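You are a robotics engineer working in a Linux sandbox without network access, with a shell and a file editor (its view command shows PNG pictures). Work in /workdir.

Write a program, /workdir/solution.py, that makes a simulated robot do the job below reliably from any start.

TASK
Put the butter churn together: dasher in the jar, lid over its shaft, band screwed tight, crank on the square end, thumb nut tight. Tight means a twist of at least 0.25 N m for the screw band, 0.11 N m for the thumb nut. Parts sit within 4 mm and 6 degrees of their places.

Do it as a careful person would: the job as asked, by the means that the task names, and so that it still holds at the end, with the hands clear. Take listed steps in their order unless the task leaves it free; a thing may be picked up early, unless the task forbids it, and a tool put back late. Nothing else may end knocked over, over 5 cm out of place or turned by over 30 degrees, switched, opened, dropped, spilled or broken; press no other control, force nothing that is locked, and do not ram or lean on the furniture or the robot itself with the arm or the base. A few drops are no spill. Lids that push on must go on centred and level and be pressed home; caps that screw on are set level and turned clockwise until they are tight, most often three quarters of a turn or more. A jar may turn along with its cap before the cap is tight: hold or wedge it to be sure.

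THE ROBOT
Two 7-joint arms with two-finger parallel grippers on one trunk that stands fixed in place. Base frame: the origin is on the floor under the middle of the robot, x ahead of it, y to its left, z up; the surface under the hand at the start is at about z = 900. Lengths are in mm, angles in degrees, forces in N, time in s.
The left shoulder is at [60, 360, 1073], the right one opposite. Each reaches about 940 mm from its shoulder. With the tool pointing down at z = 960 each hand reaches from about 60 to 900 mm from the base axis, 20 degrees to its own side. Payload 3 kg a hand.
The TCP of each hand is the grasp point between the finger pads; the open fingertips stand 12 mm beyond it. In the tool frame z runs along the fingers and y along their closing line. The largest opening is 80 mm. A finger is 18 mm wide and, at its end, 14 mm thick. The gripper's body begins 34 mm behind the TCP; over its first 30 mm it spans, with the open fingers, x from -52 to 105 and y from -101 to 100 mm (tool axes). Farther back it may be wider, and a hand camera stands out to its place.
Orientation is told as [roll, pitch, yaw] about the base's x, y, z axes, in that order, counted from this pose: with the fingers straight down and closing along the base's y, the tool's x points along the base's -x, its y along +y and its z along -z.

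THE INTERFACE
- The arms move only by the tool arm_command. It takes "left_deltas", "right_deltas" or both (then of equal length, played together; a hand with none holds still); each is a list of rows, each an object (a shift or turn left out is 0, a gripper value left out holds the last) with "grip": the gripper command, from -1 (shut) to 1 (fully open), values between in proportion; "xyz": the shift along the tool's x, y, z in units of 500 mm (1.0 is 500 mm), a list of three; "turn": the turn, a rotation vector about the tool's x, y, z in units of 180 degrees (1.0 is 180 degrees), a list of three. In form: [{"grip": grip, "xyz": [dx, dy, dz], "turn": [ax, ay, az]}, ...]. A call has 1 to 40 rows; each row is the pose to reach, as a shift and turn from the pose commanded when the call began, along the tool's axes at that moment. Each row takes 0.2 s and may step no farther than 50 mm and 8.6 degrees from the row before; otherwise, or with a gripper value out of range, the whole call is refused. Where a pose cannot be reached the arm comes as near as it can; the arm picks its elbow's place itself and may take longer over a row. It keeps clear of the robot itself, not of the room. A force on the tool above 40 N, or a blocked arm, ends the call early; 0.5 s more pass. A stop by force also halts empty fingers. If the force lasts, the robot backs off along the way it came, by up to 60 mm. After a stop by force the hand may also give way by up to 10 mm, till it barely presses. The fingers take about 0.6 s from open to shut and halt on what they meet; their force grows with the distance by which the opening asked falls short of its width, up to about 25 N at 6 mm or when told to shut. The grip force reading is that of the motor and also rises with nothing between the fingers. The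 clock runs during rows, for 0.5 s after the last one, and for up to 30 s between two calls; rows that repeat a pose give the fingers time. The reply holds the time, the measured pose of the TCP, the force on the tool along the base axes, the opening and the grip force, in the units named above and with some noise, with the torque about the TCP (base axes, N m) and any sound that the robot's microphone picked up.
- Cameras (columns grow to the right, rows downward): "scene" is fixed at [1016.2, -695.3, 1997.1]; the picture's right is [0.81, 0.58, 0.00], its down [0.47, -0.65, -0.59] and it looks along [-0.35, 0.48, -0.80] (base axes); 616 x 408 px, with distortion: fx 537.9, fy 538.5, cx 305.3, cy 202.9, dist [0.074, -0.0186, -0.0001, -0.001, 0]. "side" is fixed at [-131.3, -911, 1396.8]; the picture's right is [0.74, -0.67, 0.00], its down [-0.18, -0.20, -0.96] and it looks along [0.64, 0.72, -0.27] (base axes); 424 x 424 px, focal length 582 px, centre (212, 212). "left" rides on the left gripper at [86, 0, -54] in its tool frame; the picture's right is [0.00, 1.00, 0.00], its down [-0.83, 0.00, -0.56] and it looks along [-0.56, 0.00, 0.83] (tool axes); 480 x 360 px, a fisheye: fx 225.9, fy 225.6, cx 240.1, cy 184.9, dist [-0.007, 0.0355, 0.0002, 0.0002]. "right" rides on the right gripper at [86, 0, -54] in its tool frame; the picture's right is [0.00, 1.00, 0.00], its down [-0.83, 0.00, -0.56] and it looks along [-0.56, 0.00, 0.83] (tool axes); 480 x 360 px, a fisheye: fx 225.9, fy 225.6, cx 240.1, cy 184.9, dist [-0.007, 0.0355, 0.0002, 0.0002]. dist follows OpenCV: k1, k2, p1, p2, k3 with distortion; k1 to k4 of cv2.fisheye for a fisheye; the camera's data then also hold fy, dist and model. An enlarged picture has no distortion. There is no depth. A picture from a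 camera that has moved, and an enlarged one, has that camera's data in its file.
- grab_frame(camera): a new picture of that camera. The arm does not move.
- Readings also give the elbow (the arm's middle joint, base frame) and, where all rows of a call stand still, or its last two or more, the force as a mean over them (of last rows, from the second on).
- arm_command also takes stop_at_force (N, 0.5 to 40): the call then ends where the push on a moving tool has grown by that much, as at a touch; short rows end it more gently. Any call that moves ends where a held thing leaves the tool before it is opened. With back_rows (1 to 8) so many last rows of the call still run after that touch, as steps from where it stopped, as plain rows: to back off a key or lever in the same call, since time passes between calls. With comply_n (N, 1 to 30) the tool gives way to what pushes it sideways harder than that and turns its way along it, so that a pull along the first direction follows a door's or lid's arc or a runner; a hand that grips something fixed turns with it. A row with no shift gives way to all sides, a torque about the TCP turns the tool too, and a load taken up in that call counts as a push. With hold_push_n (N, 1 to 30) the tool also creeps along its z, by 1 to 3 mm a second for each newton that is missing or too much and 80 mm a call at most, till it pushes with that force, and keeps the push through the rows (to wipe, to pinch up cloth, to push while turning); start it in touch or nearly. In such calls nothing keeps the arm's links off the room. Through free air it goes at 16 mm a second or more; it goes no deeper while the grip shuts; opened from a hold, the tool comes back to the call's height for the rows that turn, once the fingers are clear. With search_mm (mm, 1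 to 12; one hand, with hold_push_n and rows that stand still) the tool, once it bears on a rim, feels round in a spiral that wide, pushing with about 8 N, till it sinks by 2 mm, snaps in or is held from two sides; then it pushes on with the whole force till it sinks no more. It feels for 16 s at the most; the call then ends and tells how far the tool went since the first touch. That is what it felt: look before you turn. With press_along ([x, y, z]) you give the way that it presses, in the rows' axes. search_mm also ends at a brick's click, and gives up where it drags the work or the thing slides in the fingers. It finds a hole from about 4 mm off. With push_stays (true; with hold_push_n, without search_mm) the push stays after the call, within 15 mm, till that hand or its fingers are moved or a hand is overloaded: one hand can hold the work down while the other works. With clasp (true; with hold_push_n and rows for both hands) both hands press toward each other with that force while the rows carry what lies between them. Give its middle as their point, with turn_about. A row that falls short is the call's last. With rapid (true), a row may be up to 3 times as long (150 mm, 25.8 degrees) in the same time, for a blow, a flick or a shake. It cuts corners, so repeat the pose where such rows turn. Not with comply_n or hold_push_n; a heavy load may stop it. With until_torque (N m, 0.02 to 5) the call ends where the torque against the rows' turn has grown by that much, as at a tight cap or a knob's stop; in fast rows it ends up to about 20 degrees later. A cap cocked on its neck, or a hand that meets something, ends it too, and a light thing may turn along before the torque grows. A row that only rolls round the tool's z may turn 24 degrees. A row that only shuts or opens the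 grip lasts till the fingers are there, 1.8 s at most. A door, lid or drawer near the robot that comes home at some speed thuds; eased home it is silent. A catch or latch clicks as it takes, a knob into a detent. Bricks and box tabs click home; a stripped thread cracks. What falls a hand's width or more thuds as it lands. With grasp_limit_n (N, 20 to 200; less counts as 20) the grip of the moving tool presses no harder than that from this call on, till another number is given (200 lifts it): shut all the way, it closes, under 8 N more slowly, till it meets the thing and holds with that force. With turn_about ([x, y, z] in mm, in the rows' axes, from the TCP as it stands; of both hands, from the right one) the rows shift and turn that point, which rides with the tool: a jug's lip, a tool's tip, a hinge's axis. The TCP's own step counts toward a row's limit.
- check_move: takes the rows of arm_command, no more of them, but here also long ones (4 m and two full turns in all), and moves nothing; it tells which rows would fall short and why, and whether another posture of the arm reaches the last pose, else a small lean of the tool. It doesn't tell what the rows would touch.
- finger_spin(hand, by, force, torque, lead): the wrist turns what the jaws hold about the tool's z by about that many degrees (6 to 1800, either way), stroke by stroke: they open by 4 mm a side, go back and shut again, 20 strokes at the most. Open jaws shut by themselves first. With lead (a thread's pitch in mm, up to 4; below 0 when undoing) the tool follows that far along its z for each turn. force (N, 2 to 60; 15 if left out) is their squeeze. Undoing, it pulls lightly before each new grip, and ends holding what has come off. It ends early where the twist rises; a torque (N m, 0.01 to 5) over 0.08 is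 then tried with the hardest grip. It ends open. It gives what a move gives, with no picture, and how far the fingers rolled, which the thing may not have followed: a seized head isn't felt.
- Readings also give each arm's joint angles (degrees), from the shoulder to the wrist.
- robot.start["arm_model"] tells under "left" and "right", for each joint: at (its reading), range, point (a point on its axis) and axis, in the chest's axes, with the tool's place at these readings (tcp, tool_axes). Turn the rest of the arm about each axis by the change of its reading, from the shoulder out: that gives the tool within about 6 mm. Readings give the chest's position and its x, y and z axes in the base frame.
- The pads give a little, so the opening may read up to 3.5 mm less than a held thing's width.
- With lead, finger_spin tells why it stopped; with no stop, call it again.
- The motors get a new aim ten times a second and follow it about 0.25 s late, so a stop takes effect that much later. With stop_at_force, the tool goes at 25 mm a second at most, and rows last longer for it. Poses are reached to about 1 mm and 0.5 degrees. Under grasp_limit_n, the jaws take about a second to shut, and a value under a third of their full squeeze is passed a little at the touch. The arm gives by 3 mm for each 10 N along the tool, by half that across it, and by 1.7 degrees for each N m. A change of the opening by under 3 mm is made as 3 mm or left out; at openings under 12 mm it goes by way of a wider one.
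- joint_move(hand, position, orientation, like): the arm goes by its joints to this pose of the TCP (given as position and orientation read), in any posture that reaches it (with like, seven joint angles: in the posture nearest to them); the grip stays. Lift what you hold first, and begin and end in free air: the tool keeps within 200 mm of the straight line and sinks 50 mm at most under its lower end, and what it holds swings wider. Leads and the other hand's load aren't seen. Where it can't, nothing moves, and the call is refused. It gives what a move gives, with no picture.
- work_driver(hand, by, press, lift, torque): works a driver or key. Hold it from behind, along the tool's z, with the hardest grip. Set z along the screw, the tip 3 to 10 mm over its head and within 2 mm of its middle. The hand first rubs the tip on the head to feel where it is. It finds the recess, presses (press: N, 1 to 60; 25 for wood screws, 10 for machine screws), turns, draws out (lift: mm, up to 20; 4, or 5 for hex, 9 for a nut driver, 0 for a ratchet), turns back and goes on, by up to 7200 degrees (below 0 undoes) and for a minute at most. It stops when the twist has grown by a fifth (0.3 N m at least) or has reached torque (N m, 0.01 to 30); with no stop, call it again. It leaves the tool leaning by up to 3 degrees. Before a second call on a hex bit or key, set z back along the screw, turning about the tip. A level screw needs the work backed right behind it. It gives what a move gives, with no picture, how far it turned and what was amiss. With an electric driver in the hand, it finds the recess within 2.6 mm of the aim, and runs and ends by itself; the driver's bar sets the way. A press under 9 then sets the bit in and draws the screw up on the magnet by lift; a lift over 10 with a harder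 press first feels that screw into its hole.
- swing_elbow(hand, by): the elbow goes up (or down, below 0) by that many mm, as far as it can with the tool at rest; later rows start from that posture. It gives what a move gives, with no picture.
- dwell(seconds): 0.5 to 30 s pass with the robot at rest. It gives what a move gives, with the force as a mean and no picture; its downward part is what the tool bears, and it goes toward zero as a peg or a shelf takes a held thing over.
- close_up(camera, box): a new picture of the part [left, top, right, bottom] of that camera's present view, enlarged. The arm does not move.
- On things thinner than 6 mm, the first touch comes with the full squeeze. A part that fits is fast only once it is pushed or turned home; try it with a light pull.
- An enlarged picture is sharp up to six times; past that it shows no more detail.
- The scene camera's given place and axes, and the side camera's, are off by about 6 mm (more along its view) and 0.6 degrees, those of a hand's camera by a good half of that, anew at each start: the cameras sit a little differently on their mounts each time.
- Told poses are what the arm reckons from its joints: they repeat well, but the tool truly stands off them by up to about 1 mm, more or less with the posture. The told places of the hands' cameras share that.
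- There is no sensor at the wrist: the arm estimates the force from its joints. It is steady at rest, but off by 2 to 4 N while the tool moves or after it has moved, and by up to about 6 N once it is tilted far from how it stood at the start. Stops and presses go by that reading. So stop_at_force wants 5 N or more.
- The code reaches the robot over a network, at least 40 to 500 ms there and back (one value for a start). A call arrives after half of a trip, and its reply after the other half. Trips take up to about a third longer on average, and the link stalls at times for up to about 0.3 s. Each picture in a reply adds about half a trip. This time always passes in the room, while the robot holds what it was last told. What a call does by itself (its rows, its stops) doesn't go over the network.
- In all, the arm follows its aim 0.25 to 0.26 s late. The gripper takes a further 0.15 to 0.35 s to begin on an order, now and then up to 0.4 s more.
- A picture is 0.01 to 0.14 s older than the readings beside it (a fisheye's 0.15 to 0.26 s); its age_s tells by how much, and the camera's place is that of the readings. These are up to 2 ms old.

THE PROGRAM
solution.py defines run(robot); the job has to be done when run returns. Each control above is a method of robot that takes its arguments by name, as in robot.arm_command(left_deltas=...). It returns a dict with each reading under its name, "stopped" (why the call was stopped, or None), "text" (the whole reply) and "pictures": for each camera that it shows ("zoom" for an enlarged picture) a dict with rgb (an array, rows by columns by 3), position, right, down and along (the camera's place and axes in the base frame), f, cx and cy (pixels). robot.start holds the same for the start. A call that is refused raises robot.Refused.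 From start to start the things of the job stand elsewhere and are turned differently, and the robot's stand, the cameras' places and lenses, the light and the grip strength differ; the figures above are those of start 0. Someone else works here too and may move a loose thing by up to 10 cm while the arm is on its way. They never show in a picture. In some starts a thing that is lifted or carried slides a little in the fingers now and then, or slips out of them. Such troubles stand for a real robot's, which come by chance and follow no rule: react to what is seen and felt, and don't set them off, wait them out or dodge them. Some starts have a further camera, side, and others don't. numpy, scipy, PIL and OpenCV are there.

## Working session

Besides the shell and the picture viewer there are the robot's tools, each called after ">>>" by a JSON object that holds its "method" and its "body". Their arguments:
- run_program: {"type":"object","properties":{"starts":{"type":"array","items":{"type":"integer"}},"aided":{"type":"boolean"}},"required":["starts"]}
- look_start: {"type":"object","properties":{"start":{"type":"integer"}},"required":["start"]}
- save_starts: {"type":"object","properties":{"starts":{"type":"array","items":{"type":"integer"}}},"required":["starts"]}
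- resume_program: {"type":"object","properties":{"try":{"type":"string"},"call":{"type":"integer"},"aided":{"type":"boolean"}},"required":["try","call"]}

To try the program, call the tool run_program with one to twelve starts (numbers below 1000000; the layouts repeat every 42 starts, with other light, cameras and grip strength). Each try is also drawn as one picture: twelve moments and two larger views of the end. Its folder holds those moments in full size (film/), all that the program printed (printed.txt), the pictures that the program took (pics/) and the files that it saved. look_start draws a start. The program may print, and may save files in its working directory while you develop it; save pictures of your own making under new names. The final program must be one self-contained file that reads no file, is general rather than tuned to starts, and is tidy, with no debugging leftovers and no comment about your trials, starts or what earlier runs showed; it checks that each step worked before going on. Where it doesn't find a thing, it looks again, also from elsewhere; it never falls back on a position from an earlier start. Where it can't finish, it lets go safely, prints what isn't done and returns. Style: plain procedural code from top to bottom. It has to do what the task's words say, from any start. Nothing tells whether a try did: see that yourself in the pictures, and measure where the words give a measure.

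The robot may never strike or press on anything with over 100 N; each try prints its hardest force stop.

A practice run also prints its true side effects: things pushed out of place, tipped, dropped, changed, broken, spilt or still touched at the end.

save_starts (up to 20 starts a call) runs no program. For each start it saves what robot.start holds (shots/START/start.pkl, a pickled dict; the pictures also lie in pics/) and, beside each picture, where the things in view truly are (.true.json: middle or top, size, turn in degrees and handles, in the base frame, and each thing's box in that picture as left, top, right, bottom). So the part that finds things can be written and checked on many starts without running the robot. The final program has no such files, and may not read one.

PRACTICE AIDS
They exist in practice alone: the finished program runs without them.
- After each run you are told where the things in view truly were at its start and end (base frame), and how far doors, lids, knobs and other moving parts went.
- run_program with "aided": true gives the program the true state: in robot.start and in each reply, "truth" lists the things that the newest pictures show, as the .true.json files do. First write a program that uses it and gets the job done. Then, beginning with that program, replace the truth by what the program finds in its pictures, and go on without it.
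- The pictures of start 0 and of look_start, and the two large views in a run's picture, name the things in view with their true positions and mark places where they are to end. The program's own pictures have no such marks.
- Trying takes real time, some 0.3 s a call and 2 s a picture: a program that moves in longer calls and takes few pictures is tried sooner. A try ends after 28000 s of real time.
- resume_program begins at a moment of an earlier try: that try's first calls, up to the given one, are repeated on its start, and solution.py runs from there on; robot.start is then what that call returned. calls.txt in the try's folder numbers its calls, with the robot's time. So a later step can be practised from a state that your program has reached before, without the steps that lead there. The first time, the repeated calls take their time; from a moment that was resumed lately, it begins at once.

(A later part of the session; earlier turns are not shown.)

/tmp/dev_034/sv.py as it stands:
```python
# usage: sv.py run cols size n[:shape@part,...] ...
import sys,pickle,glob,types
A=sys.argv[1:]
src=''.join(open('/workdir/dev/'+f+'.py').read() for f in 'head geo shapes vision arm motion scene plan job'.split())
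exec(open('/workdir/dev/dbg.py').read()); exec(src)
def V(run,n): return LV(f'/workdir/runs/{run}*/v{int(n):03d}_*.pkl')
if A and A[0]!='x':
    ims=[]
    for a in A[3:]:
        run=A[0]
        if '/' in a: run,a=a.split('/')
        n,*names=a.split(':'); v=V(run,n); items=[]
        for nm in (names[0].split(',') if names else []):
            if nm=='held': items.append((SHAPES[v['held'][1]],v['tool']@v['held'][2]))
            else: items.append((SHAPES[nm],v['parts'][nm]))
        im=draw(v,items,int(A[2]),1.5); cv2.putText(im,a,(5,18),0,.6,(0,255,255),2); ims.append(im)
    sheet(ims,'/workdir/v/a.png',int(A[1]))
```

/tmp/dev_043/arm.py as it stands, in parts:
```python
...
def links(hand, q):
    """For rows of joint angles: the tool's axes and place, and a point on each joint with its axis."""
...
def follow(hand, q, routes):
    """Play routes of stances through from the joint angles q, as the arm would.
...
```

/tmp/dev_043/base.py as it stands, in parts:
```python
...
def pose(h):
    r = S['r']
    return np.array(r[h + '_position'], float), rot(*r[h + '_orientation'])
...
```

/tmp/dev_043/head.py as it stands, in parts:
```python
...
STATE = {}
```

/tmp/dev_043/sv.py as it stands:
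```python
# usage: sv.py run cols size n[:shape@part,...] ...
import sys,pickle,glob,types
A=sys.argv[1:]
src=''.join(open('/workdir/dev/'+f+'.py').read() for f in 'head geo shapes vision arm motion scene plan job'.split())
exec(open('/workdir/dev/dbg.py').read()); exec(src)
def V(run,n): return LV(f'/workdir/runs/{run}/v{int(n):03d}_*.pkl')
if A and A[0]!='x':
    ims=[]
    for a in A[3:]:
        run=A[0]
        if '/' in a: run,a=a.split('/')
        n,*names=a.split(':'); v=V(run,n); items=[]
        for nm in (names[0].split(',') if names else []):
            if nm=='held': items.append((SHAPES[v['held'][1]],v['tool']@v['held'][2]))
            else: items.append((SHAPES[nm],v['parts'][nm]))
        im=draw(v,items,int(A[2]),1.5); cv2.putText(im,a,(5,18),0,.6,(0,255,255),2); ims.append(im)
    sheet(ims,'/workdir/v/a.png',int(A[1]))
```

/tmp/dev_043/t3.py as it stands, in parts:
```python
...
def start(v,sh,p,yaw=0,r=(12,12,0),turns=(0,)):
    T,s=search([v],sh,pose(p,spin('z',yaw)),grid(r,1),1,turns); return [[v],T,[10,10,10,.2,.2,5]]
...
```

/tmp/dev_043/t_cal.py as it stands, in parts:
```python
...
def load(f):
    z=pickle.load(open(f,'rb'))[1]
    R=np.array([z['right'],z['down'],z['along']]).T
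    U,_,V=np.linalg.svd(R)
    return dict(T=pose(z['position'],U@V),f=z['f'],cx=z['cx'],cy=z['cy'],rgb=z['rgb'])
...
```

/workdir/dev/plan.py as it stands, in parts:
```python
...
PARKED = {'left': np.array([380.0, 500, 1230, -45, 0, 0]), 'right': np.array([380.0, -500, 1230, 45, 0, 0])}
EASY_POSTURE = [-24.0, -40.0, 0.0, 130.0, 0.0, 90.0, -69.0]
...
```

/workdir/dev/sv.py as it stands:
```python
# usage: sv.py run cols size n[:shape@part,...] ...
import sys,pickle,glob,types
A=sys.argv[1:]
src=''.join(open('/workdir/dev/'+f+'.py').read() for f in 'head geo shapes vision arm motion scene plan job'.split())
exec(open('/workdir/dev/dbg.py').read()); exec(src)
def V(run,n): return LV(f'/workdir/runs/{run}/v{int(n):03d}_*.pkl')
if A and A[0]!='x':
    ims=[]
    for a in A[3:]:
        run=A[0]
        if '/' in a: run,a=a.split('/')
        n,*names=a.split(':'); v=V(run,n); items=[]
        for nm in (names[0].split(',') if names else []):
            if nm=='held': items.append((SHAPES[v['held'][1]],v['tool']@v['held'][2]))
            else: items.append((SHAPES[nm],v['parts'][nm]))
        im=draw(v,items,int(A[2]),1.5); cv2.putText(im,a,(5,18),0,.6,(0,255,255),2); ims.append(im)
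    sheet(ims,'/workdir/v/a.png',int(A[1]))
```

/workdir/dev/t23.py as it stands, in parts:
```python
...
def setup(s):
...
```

>>> {"method": "run_program", "body": {"starts": [0,1,6,10,13,19], "aided": true}}

```text
start 0: the program ran to its end; ended at 478 s after 229 calls; force stops 0; side effects: none; picture: runs/045_start0/film.png
truly, at the start (base frame, mm): churn jar middle [662.0, -11.0, 975.0], turned -11.0 degrees; wooden dasher middle [790.0, -9.0, 999.0], turned 105.0 degrees; churn lid middle [673.0, 147.0, 916.0], turned -155.0 degrees; crank middle [711.0, -212.0, 921.0], turned -76.0 degrees; screw band middle [714.0, -316.0, 908.0], turned 101.0 degrees; thumb nut middle [770.0, -102.0, 907.0], turned -138.0 degrees; mesh strainer middle [920.0, -341.0, 1018.0], turned -38.0 degrees; mixing bowl middle [961.0, -374.0, 974.0], turned -90.0 degrees; salt shaker middle [916.0, -494.0, 935.0], turned -90.0 degrees
truly, at the end (base frame, mm): churn jar middle [662.0, -11.0, 975.0], turned -11.0 degrees; wooden dasher middle [790.0, -8.0, 999.0], turned 105.0 degrees; churn lid middle [673.0, 144.0, 916.0], turned -155.0 degrees; crank middle [738.0, -137.0, 909.0], turned -48.0 degrees; screw band middle [718.0, -313.0, 908.0], turned 101.0 degrees; thumb nut middle [761.0, -106.0, 907.0], turned -138.0 degrees
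truly, parts that move: top drawer slides from 0 (shut) to 465 (open) mm: 0 at the start, 0 to 0 on the way, 0 at the end; second drawer slides from 0 (shut) to 465 (open) mm: 0 at the start, 0 to 0 on the way, 0 at the end; left pantry cupboard door turns from 0 (shut) to 108 (open) degrees: 0 at the start, 0 to 0 on the way, 0 at the end
 -316, 908]y101t0 crank[711, -212, 921]y-76t0 nut[761, -106, 907]y-138t0
134 c74 v30 TRUTH jar[662, -11, 975]y-11t0 dasher[790, -9, 999]y105t0 lid[673, 147, 916]y-155t0 band[714, -316, 908]y101t0 crank[712, -213, 921]y-76t0 nut[761, -106, 907]y-138t0
159 c86 v33 TRUTH jar[662, -11, 975]y-11t0 dasher[790, -9, 999]y105t0 lid[673, 147, 916]y-155t0 band[714, -316, 908]y101t0 crank[707, -207, 921]y-84t0 nut[761, -106, 907]y-138t0
179 c95 v36 SOUND heard: thud
182 c97 v36 TRUTH jar[662, -11, 975]y-11t0 dasher[790, -9, 999]y105t0 lid[673, 147, 916]y-155t0 band[714, -316, 908]y101t0 crank[738, -137, 909]y-48t90 nut[761, -106, 907]y-138t0
211 c108 v39 TRUTH jar[662, -11, 975]y-11t0 dasher[790, -9, 999]y105t0 lid[673, 147, 916]y-155t0 band[718, -316, 908]y101t0 crank[738, -137, 909]y-48t90 nut[761, -106, 907]y-138t0
239 c120 v42 TRUTH jar[662, -11, 975]y-11t0 dasher[790, -9, 999]y105t0 lid[673, 147, 916]y-155t0 band[718, -314, 908]y101t0 crank[738, -137, 909]y-48t90 nut[761, -106, 907]y-138t0
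263 c130 v45 SOUND heard: thud
267 c132 v45 TRUTH jar[662, -11, 975]y-11t0 dasher[790, -9, 999]y105t0 lid[673, 147, 916]y-155t0 band[718, -313, 908]y101t0 crank[738, -137, 909]y-48t90 nut[761, -106, 907]y-138t0
295 c143 v48 TRUTH jar[662, -11, 975]y-11t0 dasher[790, -9, 999]y105t0 lid[673, 147, 916]y-155t0 band[718, -313, 908]y101t0 crank[738, -137, 909]y-48t90 nut[761, -106, 907]y-138t0
324 c154 v51 TRUTH jar[662, -11, 975]y-11t0 dasher[790, -9, 999]y105t0 lid[672, 144, 916]y-155t0 band[718, -313, 908]y101t0 crank[738, -137, 909]y-48t90 nut[761, -106, 907]y-138t0
353 c165 v54 TRUTH jar[662, -11, 975]y-11t0 dasher[790, -9, 999]y105t0 lid[673, 144, 916]y-155t0 band[718, -313, 908]y101t0 crank[738, -137, 909]y-48t90 nut[761, -106, 907]y-138t0
377 c176 v57 TRUTH jar[662, -11, 975]y-11t0 dasher[789, -8, 999]y105t0 lid[673, 144, 916]y-155t0 band[718, -313, 908]y101t0 crank[738, -137, 909]y-48t90 nut[761, -106, 907]y-138t0
406 c187 v60 TRUTH jar[662, -11, 975]y-11t0 dasher[791, -7, 999]y105t0 lid[673, 144, 916]y-155t0 band[718, -313, 908]y101t0 crank[738, -137, 909]y-48t90 nut[761, -106, 907]y-138t0
428 c196 v63 SOUND heard: thud
431 c198 v63 TRUTH jar[662, -11, 975]y-11t0 dasher[790, -8, 999]y105t0 lid[673, 144, 916]y-155t0 band[718, -313, 908]y101t0 crank[738, -137, 909]y-48t90 nut[761, -106, 907]y-138t0
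477 c229 v79 TRUTH jar[662, -11, 975]y-11t0 dasher[790, -8, 999]y105t0 lid[673, 144, 916]y-155t0 band[718, -313, 908]y101t0 crank[738, -137, 909]y-48t90 nut[761, -106, 907]y-138t0

start 1: the program ran to its end; ended at 342 s after 168 calls; force stops 0; side effects: churn lid was dropped, not set down; picture: runs/045_start1/film.png
truly, at the start (base frame, mm): churn jar middle [688.0, -37.0, 975.0], turned -37.0 degrees; wooden dasher middle [779.0, 82.0, 999.0], turned -76.0 degrees; churn lid middle [689.0, 125.0, 916.0], turned -8.0 degrees; crank middle [809.0, -8.0, 921.0], turned 76.0 degrees; screw band middle [757.0, -218.0, 908.0], turned 145.0 degrees; thumb nut middle [706.0, -318.0, 907.0], turned -170.0 degrees
truly, at the end (base frame, mm): churn jar middle [688.0, -37.0, 975.0], turned -37.0 degrees; wooden dasher middle [756.0, -42.0, 915.0], turned 11.0 degrees; churn lid middle [692.0, 129.0, 916.0], turned -6.0 degrees; crank middle [809.0, -8.0, 921.0], turned 76.0 degrees; screw band middle [693.0, -217.0, 908.0], turned 145.0 degrees; thumb nut middle [700.0, -348.0, 907.0], turned 144.0 degrees
truly, parts that move: top drawer slides from 0 (shut) to 465 (open) mm: 0 at the start, 0 to 0 on the way, 0 at the end
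70 c41 v21 TRUTH jar[688, -37, 975]y-37t0 dasher[779, 82, 999]y-76t0 lid[689, 125, 916]y-8t0 band[757, -218, 908]y145t0 crank[809, -8, 921]y76t0 nut[700, -348, 907]y144t180
93 c51 v24 SOUND heard: thud
98 c54 v24 TRUTH jar[688, -37, 975]y-37t0 dasher[779, 82, 999]y-76t0 lid[689, 125, 916]y-8t0 band[694, -217, 908]y145t0 crank[809, -8, 921]y76t0 nut[700, -348, 907]y144t180
127 c67 v27 TRUTH jar[688, -37, 975]y-37t0 dasher[779, 82, 999]y-76t0 lid[689, 125, 916]y-8t0 band[694, -218, 908]y145t0 crank[809, -8, 921]y76t0 nut[700, -348, 907]y144t180
151 c77 v30 SOUND heard: thud
156 c80 v30 TRUTH jar[688, -37, 975]y-37t0 dasher[779, 82, 999]y-76t0 lid[689, 125, 916]y-8t0 band[693, -217, 908]y145t0 crank[809, -8, 921]y76t0 nut[700, -348, 907]y144t180
181 c89 v33 SOUND heard: thud
184 c91 v33 TRUTH jar[688, -37, 975]y-37t0 dasher[779, 82, 999]y-76t0 lid[689, 128, 916]y-6t0 band[693, -217, 908]y145t0 crank[809, -8, 921]y76t0 nut[700, -348, 907]y144t180
207 c100 v36 SOUND heard: thud
210 c102 v36 TRUTH jar[688, -37, 975]y-37t0 dasher[779, 82, 999]y-76t0 lid[689, 129, 916]y-7t0 band[693, -217, 908]y145t0 crank[809, -8, 921]y76t0 nut[700, -348, 907]y144t180
242 c115 v39 TRUTH jar[688, -37, 975]y-37t0 dasher[779, 82, 999]y-76t0 lid[690, 130, 916]y-6t0 band[693, -217, 908]y145t0 crank[809, -8, 921]y76t0 nut[700, -348, 907]y144t180
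268 c126 v42 TRUTH jar[688, -37, 975]y-37t0 dasher[781, 81, 999]y-76t0 lid[690, 130, 916]y-6t0 band[693, -217, 908]y145t0 crank[809, -8, 921]y76t0 nut[700, -348, 907]y144t180
295 c137 v45 TRUTH jar[688, -37, 975]y-37t0 dasher[756, -42, 915]y11t97 lid[692, 129, 916]y-6t0 band[693, -217, 908]y145t0 crank[809, -8, 921]y76t0 nut[700, -348, 907]y144t180
341 c168 v61 TRUTH jar[688, -37, 975]y-37t0 dasher[756, -42, 915]y11t97 lid[692, 129, 916]y-6t0 band[693, -217, 908]y145t0 crank[809, -8, 921]y76t0 nut[700, -348, 907]y144t180

start 6: the program ran to its end; ended at 425 s after 223 calls; force stops 0; side effects: churn band on the floor; picture: runs/045_start6/film.png
truly, at the start (base frame, mm): churn jar middle [669.0, -41.0, 975.0], turned -1.0 degrees; wooden dasher middle [644.0, 192.0, 999.0], turned -140.0 degrees; churn lid middle [577.0, 89.0, 916.0], turned 116.0 degrees; crank middle [565.0, -7.0, 921.0], turned -73.0 degrees; screw band middle [617.0, -189.0, 908.0], turned 7.0 degrees; thumb nut middle [578.0, -115.0, 907.0], turned -103.0 degrees; mesh strainer middle [820.0, -341.0, 1018.0], turned -38.0 degrees
truly, at the end (base frame, mm): churn jar middle [669.0, -41.0, 975.0], turned -1.0 degrees; wooden dasher middle [647.0, 191.0, 999.0], turned -140.0 degrees; churn lid middle [584.0, 83.0, 916.0], turned 115.0 degrees; crank middle [562.0, 15.0, 921.0], turned -68.0 degrees; screw band middle [379.0, -216.0, 8.0], turned 11.0 degrees; thumb nut middle [577.0, -114.0, 907.0], turned -110.0 degrees
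truly, parts that move: top drawer slides from 0 (shut) to 465 (open) mm: 0 at the start, 0 to 0 on the way, 0 at the end
7, -115, 907]y-114t0
113 c66 v27 SOUND heard: thud
119 c69 v27 TRUTH jar[669, -41, 975]y-1t0 dasher[644, 192, 999]y-140t0 lid[577, 89, 916]y116t0 band[617, -189, 908]y7t0 crank[565, -7, 921]y-73t0 nut[577, -114, 907]y-110t0
140 c80 v30 TRUTH jar[669, -41, 975]y-1t0 dasher[644, 192, 999]y-140t0 lid[577, 89, 916]y116t0 band[617, -189, 908]y7t0 crank[566, -5, 921]y-72t0 nut[577, -114, 907]y-110t0
159 c89 v33 SOUND heard: thud
162 c91 v33 TRUTH jar[669, -41, 975]y-1t0 dasher[644, 192, 999]y-140t0 lid[577, 89, 916]y116t0 band[617, -189, 908]y7t0 crank[563, 14, 921]y-68t0 nut[577, -114, 907]y-110t0
179 c100 v36 SOUND heard: thud
181 c102 v36 TRUTH jar[669, -41, 975]y-1t0 dasher[644, 192, 999]y-140t0 lid[577, 89, 916]y116t0 band[617, -189, 908]y7t0 crank[562, 15, 921]y-68t0 nut[577, -114, 907]y-110t0
210 c115 v39 TRUTH jar[669, -41, 975]y-1t0 dasher[644, 192, 999]y-140t0 lid[577, 89, 916]y116t0 band[556, -187, 908]y11t0 crank[562, 15, 921]y-68t0 nut[577, -114, 907]y-110t0
233 c124 v42 SOUND heard: thud, thud, thud
238 c126 v42 TRUTH jar[669, -41, 975]y-1t0 dasher[644, 192, 999]y-140t0 lid[577, 89, 916]y116t0 band[379, -216, 8]y11t0 crank[562, 15, 921]y-68t0 nut[577, -114, 907]y-110t0
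262 c135 v45 SOUND heard: thud
264 c137 v45 TRUTH jar[669, -41, 975]y-1t0 dasher[644, 192, 999]y-140t0 lid[585, 85, 916]y116t0 band[379, -216, 8]y11t0 crank[562, 15, 921]y-68t0 nut[577, -114, 907]y-110t0
290 c148 v48 TRUTH jar[669, -41, 975]y-1t0 dasher[644, 192, 999]y-140t0 lid[584, 84, 916]y115t0 band[379, -216, 8]y11t0 crank[562, 15, 921]y-68t0 nut[577, -114, 907]y-110t0
316 c159 v51 TRUTH jar[669, -41, 975]y-1t0 dasher[644, 192, 999]y-140t0 lid[584, 83, 916]y115t0 band[379, -216, 8]y11t0 crank[562, 15, 921]y-68t0 nut[577, -114, 907]y-110t0
335 c168 v54 SOUND heard: thud
339 c170 v54 TRUTH jar[669, -41, 975]y-1t0 dasher[646, 192, 999]y-140t0 lid[584, 83, 916]y115t0 band[379, -216, 8]y11t0 crank[562, 15, 921]y-68t0 nut[577, -114, 907]y-110t0
358 c179 v57 SOUND heard: thud
361 c181 v57 TRUTH jar[669, -41, 975]y-1t0 dasher[647, 191, 999]y-140t0 lid[584, 83, 916]y115t0 band[379, -216, 8]y11t0 crank[562, 15, 921]y-68t0 nut[577, -114, 907]y-110t0
385 c192 v60 TRUTH jar[669, -41, 975]y-1t0 dasher[647, 191, 999]y-140t0 lid[584, 83, 916]y115t0 band[379, -216, 8]y11t0 crank[562, 15, 921]y-68t0 nut[577, -114, 907]y-110t0
425 c223 v76 TRUTH jar[669, -41, 975]y-1t0 dasher[647, 191, 999]y-140t0 lid[584, 83, 916]y115t0 band[379, -216, 8]y11t0 crank[562, 15, 921]y-68t0 nut[577, -114, 907]y-110t0

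start 10: the program ran to its end; ended at 441 s after 230 calls; force stops 0; side effects: none; picture: runs/045_start10/film.png
truly, at the start (base frame, mm): churn jar middle [590.0, 56.0, 975.0], turned -163.0 degrees; wooden dasher middle [693.0, 120.0, 999.0], turned -172.0 degrees; churn lid middle [649.0, 251.0, 916.0], turned 146.0 degrees; crank middle [584.0, -269.0, 921.0], turned 72.0 degrees; screw band middle [614.0, -152.0, 908.0], turned 81.0 degrees; thumb nut middle [678.0, -32.0, 907.0], turned 25.0 degrees; mesh strainer middle [820.0, -291.0, 1018.0], turned -38.0 degrees; measuring cup middle [870.0, 190.0, 926.0], turned -15.0 degrees
truly, at the end (base frame, mm): churn jar middle [590.0, 56.0, 975.0], turned -163.0 degrees; wooden dasher middle [693.0, 115.0, 999.0], turned -172.0 degrees; churn lid middle [728.0, 209.0, 916.0], turned 154.0 degrees; crank middle [587.0, -270.0, 921.0], turned 72.0 degrees; screw band middle [567.0, -129.0, 908.0], turned 81.0 degrees; thumb nut middle [667.0, -21.0, 907.0], turned 23.0 degrees
c73 v30 SOUND heard: thud
131 c75 v30 TRUTH jar[590, 56, 975]y-163t0 dasher[693, 120, 999]y-172t0 lid[649, 251, 916]y146t0 band[614, -152, 908]y81t0 crank[585, -271, 921]y73t0 nut[667, -21, 907]y23t0
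148 c84 v33 SOUND heard: thud
150 c86 v33 TRUTH jar[590, 56, 975]y-163t0 dasher[693, 120, 999]y-172t0 lid[649, 251, 916]y146t0 band[614, -152, 908]y81t0 crank[588, -271, 921]y72t0 nut[667, -21, 907]y23t0
167 c95 v36 SOUND heard: thud
169 c97 v36 TRUTH jar[590, 56, 975]y-163t0 dasher[693, 120, 999]y-172t0 lid[649, 251, 916]y146t0 band[614, -152, 908]y81t0 crank[587, -270, 921]y72t0 nut[667, -21, 907]y23t0
198 c108 v39 TRUTH jar[590, 56, 975]y-163t0 dasher[693, 120, 999]y-172t0 lid[649, 251, 916]y146t0 band[565, -130, 908]y81t0 crank[587, -270, 921]y72t0 nut[667, -21, 907]y23t0
223 c118 v42 SOUND heard: thud
228 c121 v42 TRUTH jar[590, 56, 975]y-163t0 dasher[693, 120, 999]y-172t0 lid[649, 251, 916]y146t0 band[567, -129, 908]y81t0 crank[587, -270, 921]y72t0 nut[667, -21, 907]y23t0
253 c131 v45 SOUND heard: thud
258 c134 v45 TRUTH jar[590, 56, 975]y-163t0 dasher[693, 120, 999]y-172t0 lid[649, 251, 916]y146t0 band[567, -129, 908]y81t0 crank[587, -270, 921]y72t0 nut[667, -21, 907]y23t0
273 c139 v47 SETBACK the lid is not where it was
279 c142 v47 TRUTH jar[590, 56, 975]y-163t0 dasher[693, 120, 999]y-172t0 lid[728, 199, 916]y156t0 band[567, -129, 908]y81t0 crank[587, -270, 921]y72t0 nut[667, -21, 907]y23t0
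307 c155 v50 TRUTH jar[590, 56, 975]y-163t0 dasher[693, 120, 999]y-172t0 lid[726, 206, 916]y155t0 band[567, -129, 908]y81t0 crank[587, -270, 921]y72t0 nut[667, -21, 907]y23t0
329 c166 v53 TRUTH jar[590, 56, 975]y-163t0 dasher[693, 120, 999]y-172t0 lid[728, 209, 916]y154t0 band[567, -129, 908]y81t0 crank[587, -270, 921]y72t0 nut[667, -21, 907]y23t0
351 c177 v56 TRUTH jar[590, 56, 975]y-163t0 dasher[692, 119, 999]y-172t0 lid[728, 209, 916]y154t0 band[567, -129, 908]y81t0 crank[587, -270, 921]y72t0 nut[667, -21, 907]y23t0
375 c188 v59 TRUTH jar[590, 56, 975]y-163t0 dasher[691, 118, 999]y-172t0 lid[728, 209, 916]y154t0 band[567, -129, 908]y81t0 crank[587, -270, 921]y72t0 nut[667, -21, 907]y23t0
396 c197 v62 SOUND heard: thud
399 c199 v62 TRUTH jar[590, 56, 975]y-163t0 dasher[693, 115, 999]y-172t0 lid[728, 209, 916]y154t0 band[567, -129, 908]y81t0 crank[587, -270, 921]y72t0 nut[667, -21, 907]y23t0
441 c230 v78 TRUTH jar[590, 56, 975]y-163t0 dasher[693, 115, 999]y-172t0 lid[728, 209, 916]y154t0 band[567, -129, 908]y81t0 crank[587, -270, 921]y72t0 nut[667, -21, 907]y23t0

start 13: the program ran to its end; ended at 468 s after 217 calls; force stops 0; side effects: none; picture: runs/045_start13/film.png
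truly, at the start (base frame, mm): churn jar middle [672.0, 7.0, 975.0], turned 135.0 degrees; wooden dasher middle [731.0, 138.0, 999.0], turned 72.0 degrees; churn lid middle [613.0, 131.0, 916.0], turned -114.0 degrees; crank middle [700.0, -175.0, 921.0], turned -167.0 degrees; screw band middle [605.0, -120.0, 908.0], turned -6.0 degrees; thumb nut middle [597.0, -304.0, 907.0], turned -74.0 degrees; sponge middle [850.0, 310.0, 916.0]; measuring cup middle [870.0, 140.0, 926.0], turned -15.0 degrees; mesh strainer middle [820.0, -341.0, 1018.0], turned -38.0 degrees
truly, at the end (base frame, mm): churn jar middle [672.0, 7.0, 975.0], turned 135.0 degrees; wooden dasher middle [735.0, 140.0, 999.0], turned 74.0 degrees; churn lid middle [603.0, 128.0, 916.0], turned -114.0 degrees; crank middle [700.0, -175.0, 921.0], turned -167.0 degrees; screw band middle [605.0, -117.0, 908.0], turned -11.0 degrees; thumb nut middle [598.0, -302.0, 907.0], turned -76.0 degrees
65 v28 SETBACK the crank is not where it was
143 c68 v28 TRUTH jar[672, 7, 975]y135t0 dasher[731, 138, 999]y72t0 lid[613, 131, 916]y-114t0 band[605, -120, 908]y-6t0 crank[700, -175, 921]y-167t0 nut[598, -302, 907]y-76t0
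151 c71 v29 SETBACK the crank is not where it was
159 c74 v29 TRUTH jar[672, 7, 975]y135t0 dasher[731, 138, 999]y72t0 lid[613, 131, 916]y-114t0 band[605, -120, 908]y-6t0 crank[700, -175, 921]y-167t0 nut[598, -302, 907]y-76t0
167 c77 v30 SETBACK the crank is not where it was
174 c80 v30 TRUTH jar[672, 7, 975]y135t0 dasher[731, 138, 999]y72t0 lid[613, 131, 916]y-114t0 band[605, -120, 908]y-6t0 crank[700, -175, 921]y-167t0 nut[598, -302, 907]y-76t0
200 c90 v33 SOUND heard: thud
205 c93 v33 TRUTH jar[672, 7, 975]y135t0 dasher[731, 138, 999]y72t0 lid[613, 131, 916]y-114t0 band[605, -123, 908]y-11t0 crank[700, -175, 921]y-167t0 nut[598, -302, 907]y-76t0
236 c106 v36 TRUTH jar[672, 7, 975]y135t0 dasher[731, 138, 999]y72t0 lid[613, 131, 916]y-114t0 band[604, -123, 908]y-11t0 crank[700, -175, 921]y-167t0 nut[598, -302, 907]y-76t0
268 c120 v39 TRUTH jar[672, 7, 975]y135t0 dasher[731, 138, 999]y72t0 lid[613, 131, 916]y-114t0 band[605, -117, 908]y-11t0 crank[700, -175, 921]y-167t0 nut[598, -302, 907]y-76t0
293 c131 v42 TRUTH jar[672, 7, 975]y135t0 dasher[731, 138, 999]y72t0 lid[611, 129, 916]y-114t0 band[605, -117, 908]y-11t0 crank[700, -175, 921]y-167t0 nut[598, -302, 907]y-76t0
316 c140 v45 SOUND heard: thud
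319 c142 v45 TRUTH jar[672, 7, 975]y135t0 dasher[731, 138, 999]y72t0 lid[611, 128, 916]y-114t0 band[605, -117, 908]y-11t0 crank[700, -175, 921]y-167t0 nut[598, -302, 907]y-76t0
343 c153 v48 TRUTH jar[672, 7, 975]y135t0 dasher[731, 138, 999]y72t0 lid[603, 128, 916]y-114t0 band[605, -117, 908]y-11t0 crank[700, -175, 921]y-167t0 nut[598, -302, 907]y-76t0
370 c164 v51 TRUTH jar[672, 7, 975]y135t0 dasher[732, 139, 999]y74t0 lid[603, 128, 916]y-114t0 band[605, -117, 908]y-11t0 crank[700, -175, 921]y-167t0 nut[598, -302, 907]y-76t0
398 c175 v54 TRUTH jar[672, 7, 975]y135t0 dasher[734, 139, 999]y74t0 lid[603, 128, 916]y-114t0 band[605, -117, 908]y-11t0 crank[700, -175, 921]y-167t0 nut[598, -302, 907]y-76t0
425 c186 v57 TRUTH jar[672, 7, 975]y135t0 dasher[735, 140, 999]y74t0 lid[603, 128, 916]y-114t0 band[605, -117, 908]y-11t0 crank[700, -175, 921]y-167t0 nut[598, -302, 907]y-76t0
467 c217 v73 TRUTH jar[672, 7, 975]y135t0 dasher[735, 140, 999]y74t0 lid[603, 128, 916]y-114t0 band[605, -117, 908]y-11t0 crank[700, -175, 921]y-167t0 nut[598, -302, 907]y-76t0

start 19: the program ran to its end; ended at 391 s after 182 calls; force stops 0; side effects: none; picture: runs/045_start19/film.png
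truly, at the start (base frame, mm): churn jar middle [573.0, 4.0, 975.0], turned -18.0 degrees; wooden dasher middle [595.0, 117.0, 999.0], turned 162.0 degrees; churn lid middle [596.0, -183.0, 916.0], turned -10.0 degrees; crank middle [711.0, -228.0, 921.0], turned 91.0 degrees; screw band middle [684.0, -73.0, 908.0], turned 176.0 degrees; thumb nut middle [732.0, 13.0, 907.0], turned 14.0 degrees; mesh strainer middle [820.0, -341.0, 1018.0], turned -38.0 degrees; measuring cup middle [870.0, 140.0, 926.0], turned -15.0 degrees; mixing bowl middle [861.0, -374.0, 974.0], turned -90.0 degrees; sponge middle [850.0, 310.0, 916.0]
truly, at the end (base frame, mm): churn jar middle [574.0, 4.0, 975.0], turned -20.0 degrees; wooden dasher middle [604.0, 116.0, 999.0], turned 165.0 degrees; churn lid middle [571.0, -111.0, 916.0], turned -12.0 degrees; crank middle [711.0, -228.0, 921.0], turned 91.0 degrees; screw band middle [684.0, -73.0, 908.0], turned 176.0 degrees; thumb nut middle [728.0, 11.0, 907.0], turned 19.0 degrees
truly, parts that move: top drawer slides from 0 (shut) to 465 (open) mm: 0 at the start, 0 to 0 on the way, 0 at the end; second drawer slides from 0 (shut) to 465 (open) mm: 0 at the start, 0 to 0 on the way, 0 at the end
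]y162t0 lid[596, -183, 916]y-10t0 band[684, -73, 908]y176t0 crank[711, -228, 921]y91t0 nut[732, 12, 907]y19t0
98 c53 v24 SOUND heard: thud
104 c56 v24 TRUTH jar[573, 4, 975]y-18t0 dasher[595, 117, 999]y162t0 lid[596, -183, 916]y-10t0 band[684, -73, 908]y176t0 crank[711, -228, 921]y91t0 nut[727, 10, 907]y19t0
133 c69 v27 TRUTH jar[573, 4, 975]y-18t0 dasher[595, 117, 999]y162t0 lid[596, -183, 916]y-10t0 band[684, -73, 908]y176t0 crank[711, -228, 921]y91t0 nut[728, 11, 907]y19t0
141 c72 v28 SETBACK the crank is not where it was
149 c75 v28 TRUTH jar[573, 4, 975]y-18t0 dasher[595, 117, 999]y162t0 lid[596, -183, 916]y-10t0 band[684, -73, 908]y176t0 crank[711, -228, 921]y91t0 nut[728, 11, 907]y19t0
156 c78 v29 SETBACK the crank is not where it was
164 c81 v29 TRUTH jar[573, 4, 975]y-18t0 dasher[595, 117, 999]y162t0 lid[596, -183, 916]y-10t0 band[684, -73, 908]y176t0 crank[711, -228, 921]y91t0 nut[728, 11, 907]y19t0
174 c85 v30 SETBACK something is in the way of the right hand
181 c88 v30 TRUTH jar[574, 4, 975]y-20t0 dasher[595, 117, 999]y162t0 lid[596, -183, 916]y-10t0 band[684, -73, 908]y176t0 crank[711, -228, 921]y91t0 nut[728, 11, 907]y19t0
211 c99 v33 TRUTH jar[574, 4, 975]y-20t0 dasher[595, 117, 999]y162t0 lid[595, -182, 916]y-10t0 band[684, -73, 908]y176t0 crank[711, -228, 921]y91t0 nut[728, 11, 907]y19t0
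237 c108 v36 SOUND heard: thud
241 c110 v36 TRUTH jar[574, 4, 975]y-20t0 dasher[595, 117, 999]y162t0 lid[618, -179, 916]y-8t0 band[684, -73, 908]y176t0 crank[711, -228, 921]y91t0 nut[728, 11, 907]y19t0
258 c115 v38 SETBACK the lid is not where it was
266 c118 v38 TRUTH jar[574, 4, 975]y-20t0 dasher[595, 117, 999]y162t0 lid[571, -111, 916]y-12t0 band[684, -73, 908]y176t0 crank[711, -228, 921]y91t0 nut[728, 11, 907]y19t0
288 c127 v41 SOUND heard: thud
292 c129 v41 TRUTH jar[574, 4, 975]y-20t0 dasher[601, 118, 999]y164t0 lid[571, -111, 916]y-12t0 band[684, -73, 908]y176t0 crank[711, -228, 921]y91t0 nut[728, 11, 907]y19t0
314 c138 v44 SOUND heard: thud
318 c140 v44 TRUTH jar[574, 4, 975]y-20t0 dasher[603, 117, 999]y165t0 lid[571, -111, 916]y-12t0 band[684, -73, 908]y176t0 crank[711, -228, 921]y91t0 nut[728, 11, 907]y19t0
343 c151 v47 TRUTH jar[574, 4, 975]y-20t0 dasher[604, 116, 999]y165t0 lid[571, -111, 916]y-12t0 band[684, -73, 908]y176t0 crank[711, -228, 921]y91t0 nut[728, 11, 907]y19t0
390 c182 v63 TRUTH jar[574, 4, 975]y-20t0 dasher[604, 116, 999]y165t0 lid[571, -111, 916]y-12t0 band[684, -73, 908]y176t0 crank[711, -228, 921]y91t0 nut[728, 11, 907]y19t0
```

```bash
cd /workdir/dev; for s in 13 19; do echo "== $s"; grep "survey\|see crank\|SETBACK" ../runs/045_start$s/log.txt | cut -c1-220; done; grep "^c8[2-8] " ../runs/045_start19/joints.txt; python3 sv.py 045_start13 3 400 28:crank 29:crank 30:crank 045_start19/28:crank 045_start19/29:crank 045_start19/30:crank
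```

```text
== 13
34 c30 v18 survey dasher 732,138 0.63 lid 613,131 0.80 band 606,-120 0.85 crank 727,-170 0.64 nut 598,-304 0.70 jar 673,7 0.39
60 c35 v20 SETBACK the nut is not where it was
131 c63 v27 see crank (736.3 -182.2 901.2 y-179.8 t0.0) 0.56 {9.1 -7.3 1.2 y-13 t0}
136 c65 v28 see crank (733.0 -182.1 901.7 y179.9 t0.0) 0.43 {5.8 -7.1 1.7 y-13 t0}
136 c65 v28 SETBACK the crank is not where it was
151 c71 v29 see crank (736.7 -178.5 901.1 y-177.0 t0.0) 0.45 {9.6 -4.9 1.1 y-10 t0}
151 c71 v29 SETBACK the crank is not where it was
167 c77 v30 see crank (731.2 -178.6 902.0 y-176.7 t0.0) 0.53 {4.0 -5.2 2.0 y-10 t0}
167 c77 v30 SETBACK the crank is not where it was
== 19
35 c30 v18 survey dasher 594,117 0.48 lid 596,-183 0.86 band 683,-73 0.81 crank 712,-256 0.59 nut 732,12 0.66 jar 574,3 0.39
141 c72 v28 see crank (711.5 -255.8 901.6 y91.3 t0.0) 0.53 {-0.1 -0.6 1.6 y0 t0}
141 c72 v28 SETBACK the crank is not where it was
156 c78 v29 see crank (710.9 -267.7 901.2 y91.1 t0.0) 0.43 {-0.6 -12.5 1.2 y0 t0}
156 c78 v29 SETBACK the crank is not where it was
171 c84 v30 see crank (711.3 -255.1 901.5 y91.1 t0.0) 0.56 {-0.2 0.1 1.5 y0 t0}
174 c85 v30 SETBACK something is in the way of the right hand
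258 c115 v38 SETBACK the lid is not where it was
c82 right [709.1, -154.2, 1164.8, -88.9, 30.1, -0.1] [-118.1, -54.1, 104.9, 57.5, 21.9, 99.8, 90.7]
c83 right [709.7, -154.3, 962.5, -88.8, 30.1, -0.1] [-110.1, -62.9, 110.0, 81.0, 28.3, 76.8, 93.5]
c85 right [712.8, -167.1, 964.0, -89.2, 29.2, 0.8] [-110.0, -62.3, 109.5, 83.1, 29.1, 74.6, 92.3]
c86 right [712.3, -166.4, 963.4, -89.2, 29.2, 0.8] [-109.9, -62.3, 109.5, 83.1, 29.1, 74.7, 92.3]
c87 right [380.7, -498.9, 1231.4, 45.2, 0.3, 0.2] [-33.3, -37.6, 6.8, 130.0, 4.4, 87.5, -73.3]
```

View /workdir/v/a.png

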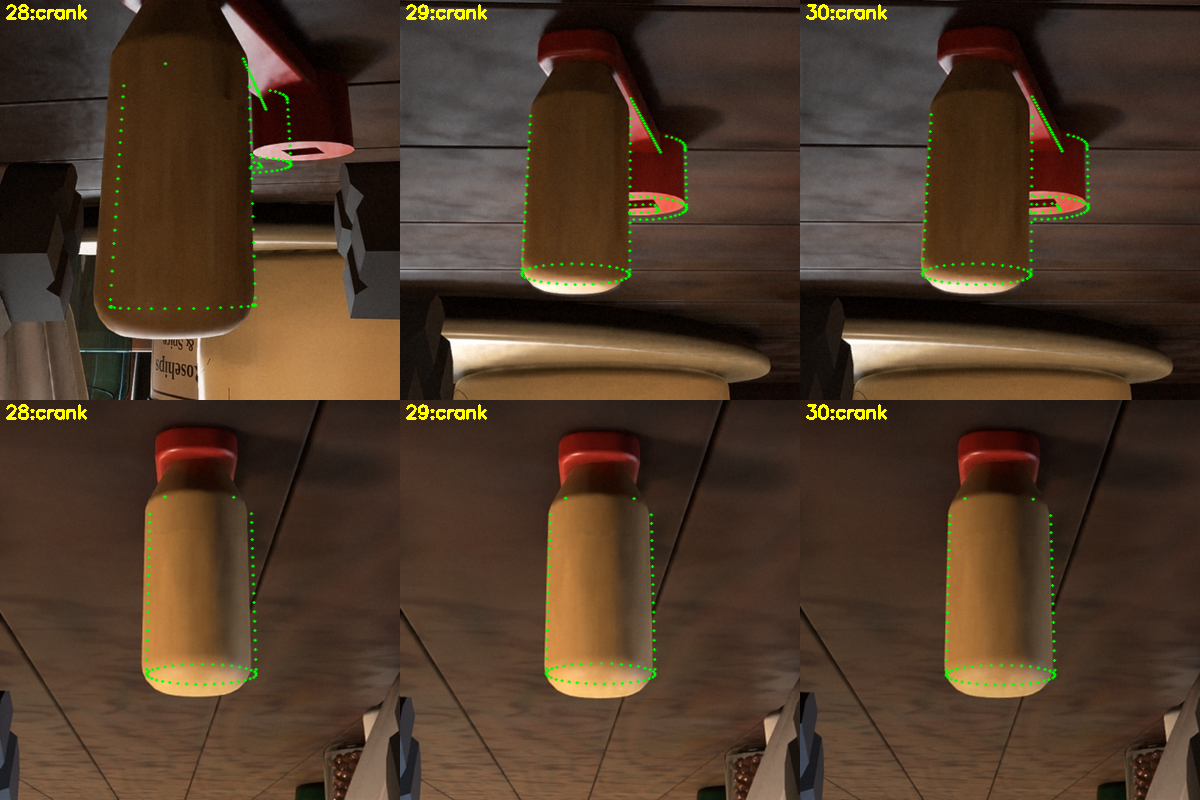

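```bash
cd /workdir/dev; cat > t44.py <<'F'
import sys; sys.argv=['x']
exec(open('/workdir/dev/t23.py').read())
setup(18); st=pickle.load(open('/workdir/shots/19/start.pkl','rb'))
STATE.update(arms=st['arm_model'],chest=pose(st['chest position'],np.array(st['chest axes']).T))
q=np.array([[-110.0, -62.3, 109.5, 83.1, 29.1, 74.6, 92.3]])
R,p,j,_=links('right',q); print(p,j.round())
q0=follow('right',np.array(EASY_POSTURE),np.array([[PARKED['right']]*6]))[0][0,-1]
print(follow('right',q0,np.array([[PARKED['right'],[709.1, -154.2, 1164.8, -88.9, 30.1, -0.1],[709.7, -154.3, 962.5, -88.8, 30.1, -0.1],[711,-255,915,-89,30,0]]])))
F
python3 t44.py; grep "^c7[0-9] \|^c8[0-1] " ../runs/045_start19/joints.txt; ls ../runs/045_start19/film
```

```text
[[ 712.95 -166.6   963.99]] [[[  60. -360. 1073.]
  [  60. -360. 1073.]
  [ 156.  -97. 1220.]
  [ 233. -112. 1196.]
  [ 620.  -71. 1145.]
  [ 620.  -71. 1145.]
  [ 711. -118. 1051.]]]
(array([[[ -8.21,  53.46,  76.94,  56.75, -77.41, 121.38, 127.38],
        [-18.09,  64.15,  74.16,  77.  , -79.62, 105.66, 140.72],
        [-32.77,  64.16,  73.44,  89.75, -82.64,  98.18, 139.77]]]), array([[-222.08, -222.08, -222.08]]))
c70 right [709.9, -154.1, 1163.8, -88.7, 30.3, -0.4] [-117.8, -56.5, 101.4, 56.9, 25.1, 100.8, 89.2]
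c71 right [709.7, -154.4, 962.6, -88.9, 30.0, -0.0] [-108.9, -66.5, 106.0, 80.7, 33.2, 78.4, 91.2]
c73 right [709.7, -154.3, 962.5, -88.9, 30.0, -0.0] [-108.8, -66.5, 106.0, 80.8, 33.2, 78.4, 91.2]
c74 right [380.3, -499.7, 1229.3, 45.4, 0.1, -0.1] [-37.6, -38.2, 9.8, 130.4, 6.1, 87.3, -75.5]
c76 right [709.0, -153.4, 1165.5, -88.8, 30.1, -0.3] [-118.1, -55.5, 102.9, 56.6, 23.9, 100.8, 89.9]
c77 right [709.6, -154.7, 963.3, -88.9, 30.1, -0.4] [-109.7, -64.4, 108.3, 80.5, 30.3, 77.9, 92.6]
c79 right [709.6, -154.6, 963.4, -88.8, 30.1, -0.4] [-109.8, -64.4, 108.3, 80.6, 30.3, 77.9, 92.5]
c80 right [379.9, -500.2, 1229.2, 45.3, 0.4, 0.1] [-34.7, -37.9, 7.5, 130.4, 5.1, 87.2, -74.2]
00_0s.png
01_24s.png
02_65s.png
03_90s.png
04_112s.png
05_141s.png
06_165s.png
07_204s.png
08_242s.png
09_293s.png
10_344s.png
11_391s.png
```

```bash
cd /workdir/dev; python3 - <<'F'
import glob,re,numpy as np
np.set_printoptions(suppress=True,linewidth=200)
for f in sorted(glob.glob('/workdir/runs/04[345]_start*/joints.txt')):
    q=np.array([eval(l[l.index('] [')+2:]) for l in open(f)])
    print(f[14:-11].ljust(12),q.min(0).round().astype(int),q.max(0).round().astype(int))
F
```

```text
043_start0   [-139  -44  -10   51  -52   14 -180] [ 34  56 142 131 106  99  96]
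043_start1   [-139  -42  -10   42  -56  -11 -188] [ 27  62 142 131 114 100  99]
043_start10  [-139  -50  -14   43  -96   29 -188] [ 28  56 142 138 121 129  92]
043_start11  [-138  -59  -19   40 -132    3 -187] [ 34  67 142 146 114 103 102]
043_start3   [ -78  -50  -17   59 -109   19 -187] [ 40  47  68 148 139 112  65]
043_start4   [ -76  -49   -9   49 -101   17 -186] [ 18  51  62 136  80  94  96]
043_start6   [-124  -59  -14   51  -37   21 -186] [ 26  41 110 134 114 101 100]
043_start7   [ -75  -48  -28   25  -78   35 -186] [ 43  53  68 145 124 119  83]
044_start12  [-138  -48  -31   24  -82   27 -185] [ 35  66 142 131 103 100 104]
044_start18  [-137  -44  -28   30  -89    0 -184] [ 35  69 141 131  95 101 109]
044_start2   [ -40  -45  -28   49  -69   -7 -181] [ 36  60  68 131  87  91 107]
044_start25  [ -50  -40  -11   26  -94   13 -188] [ 24  67  54 131 107 109 102]
044_start3   [-139  -50  -17   59 -109   20 -187] [ 32  56 143 153 139 113  64]
044_start4   [-139  -48   -8   26  -92   15 -195] [ 27  56 142 137 103  99  98]
044_start5   [-140  -49  -30   46 -123    6 -186] [ 44  60 142 131  94 100 101]
044_start7   [ -47  -40  -28   42  -79   35 -179] [ 39  55  70 134 125 136  86]
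045_start0   [-139  -50  -10   55 -128    7 -188] [ 30  56 142 131  26 106  27]
045_start1   [-139  -38   -8   58 -128    6 -178] [ 17  56 142 131  27 100  28]
045_start10  [-139  -40  -14   50 -122   14 -171] [ 22  59 142 140  68 108  96]
045_start13  [-139  -68   -5   66 -121    6 -185] [ 15  56 142 144  46  99  34]
045_start19  [-139  -66   -5   53  -55   21 -184] [ 15  56 142 135  46 101  94]
045_start6   [-138  -45  -14   61  -99   26 -170] [ 35  56 142 131  50 102  86]
```

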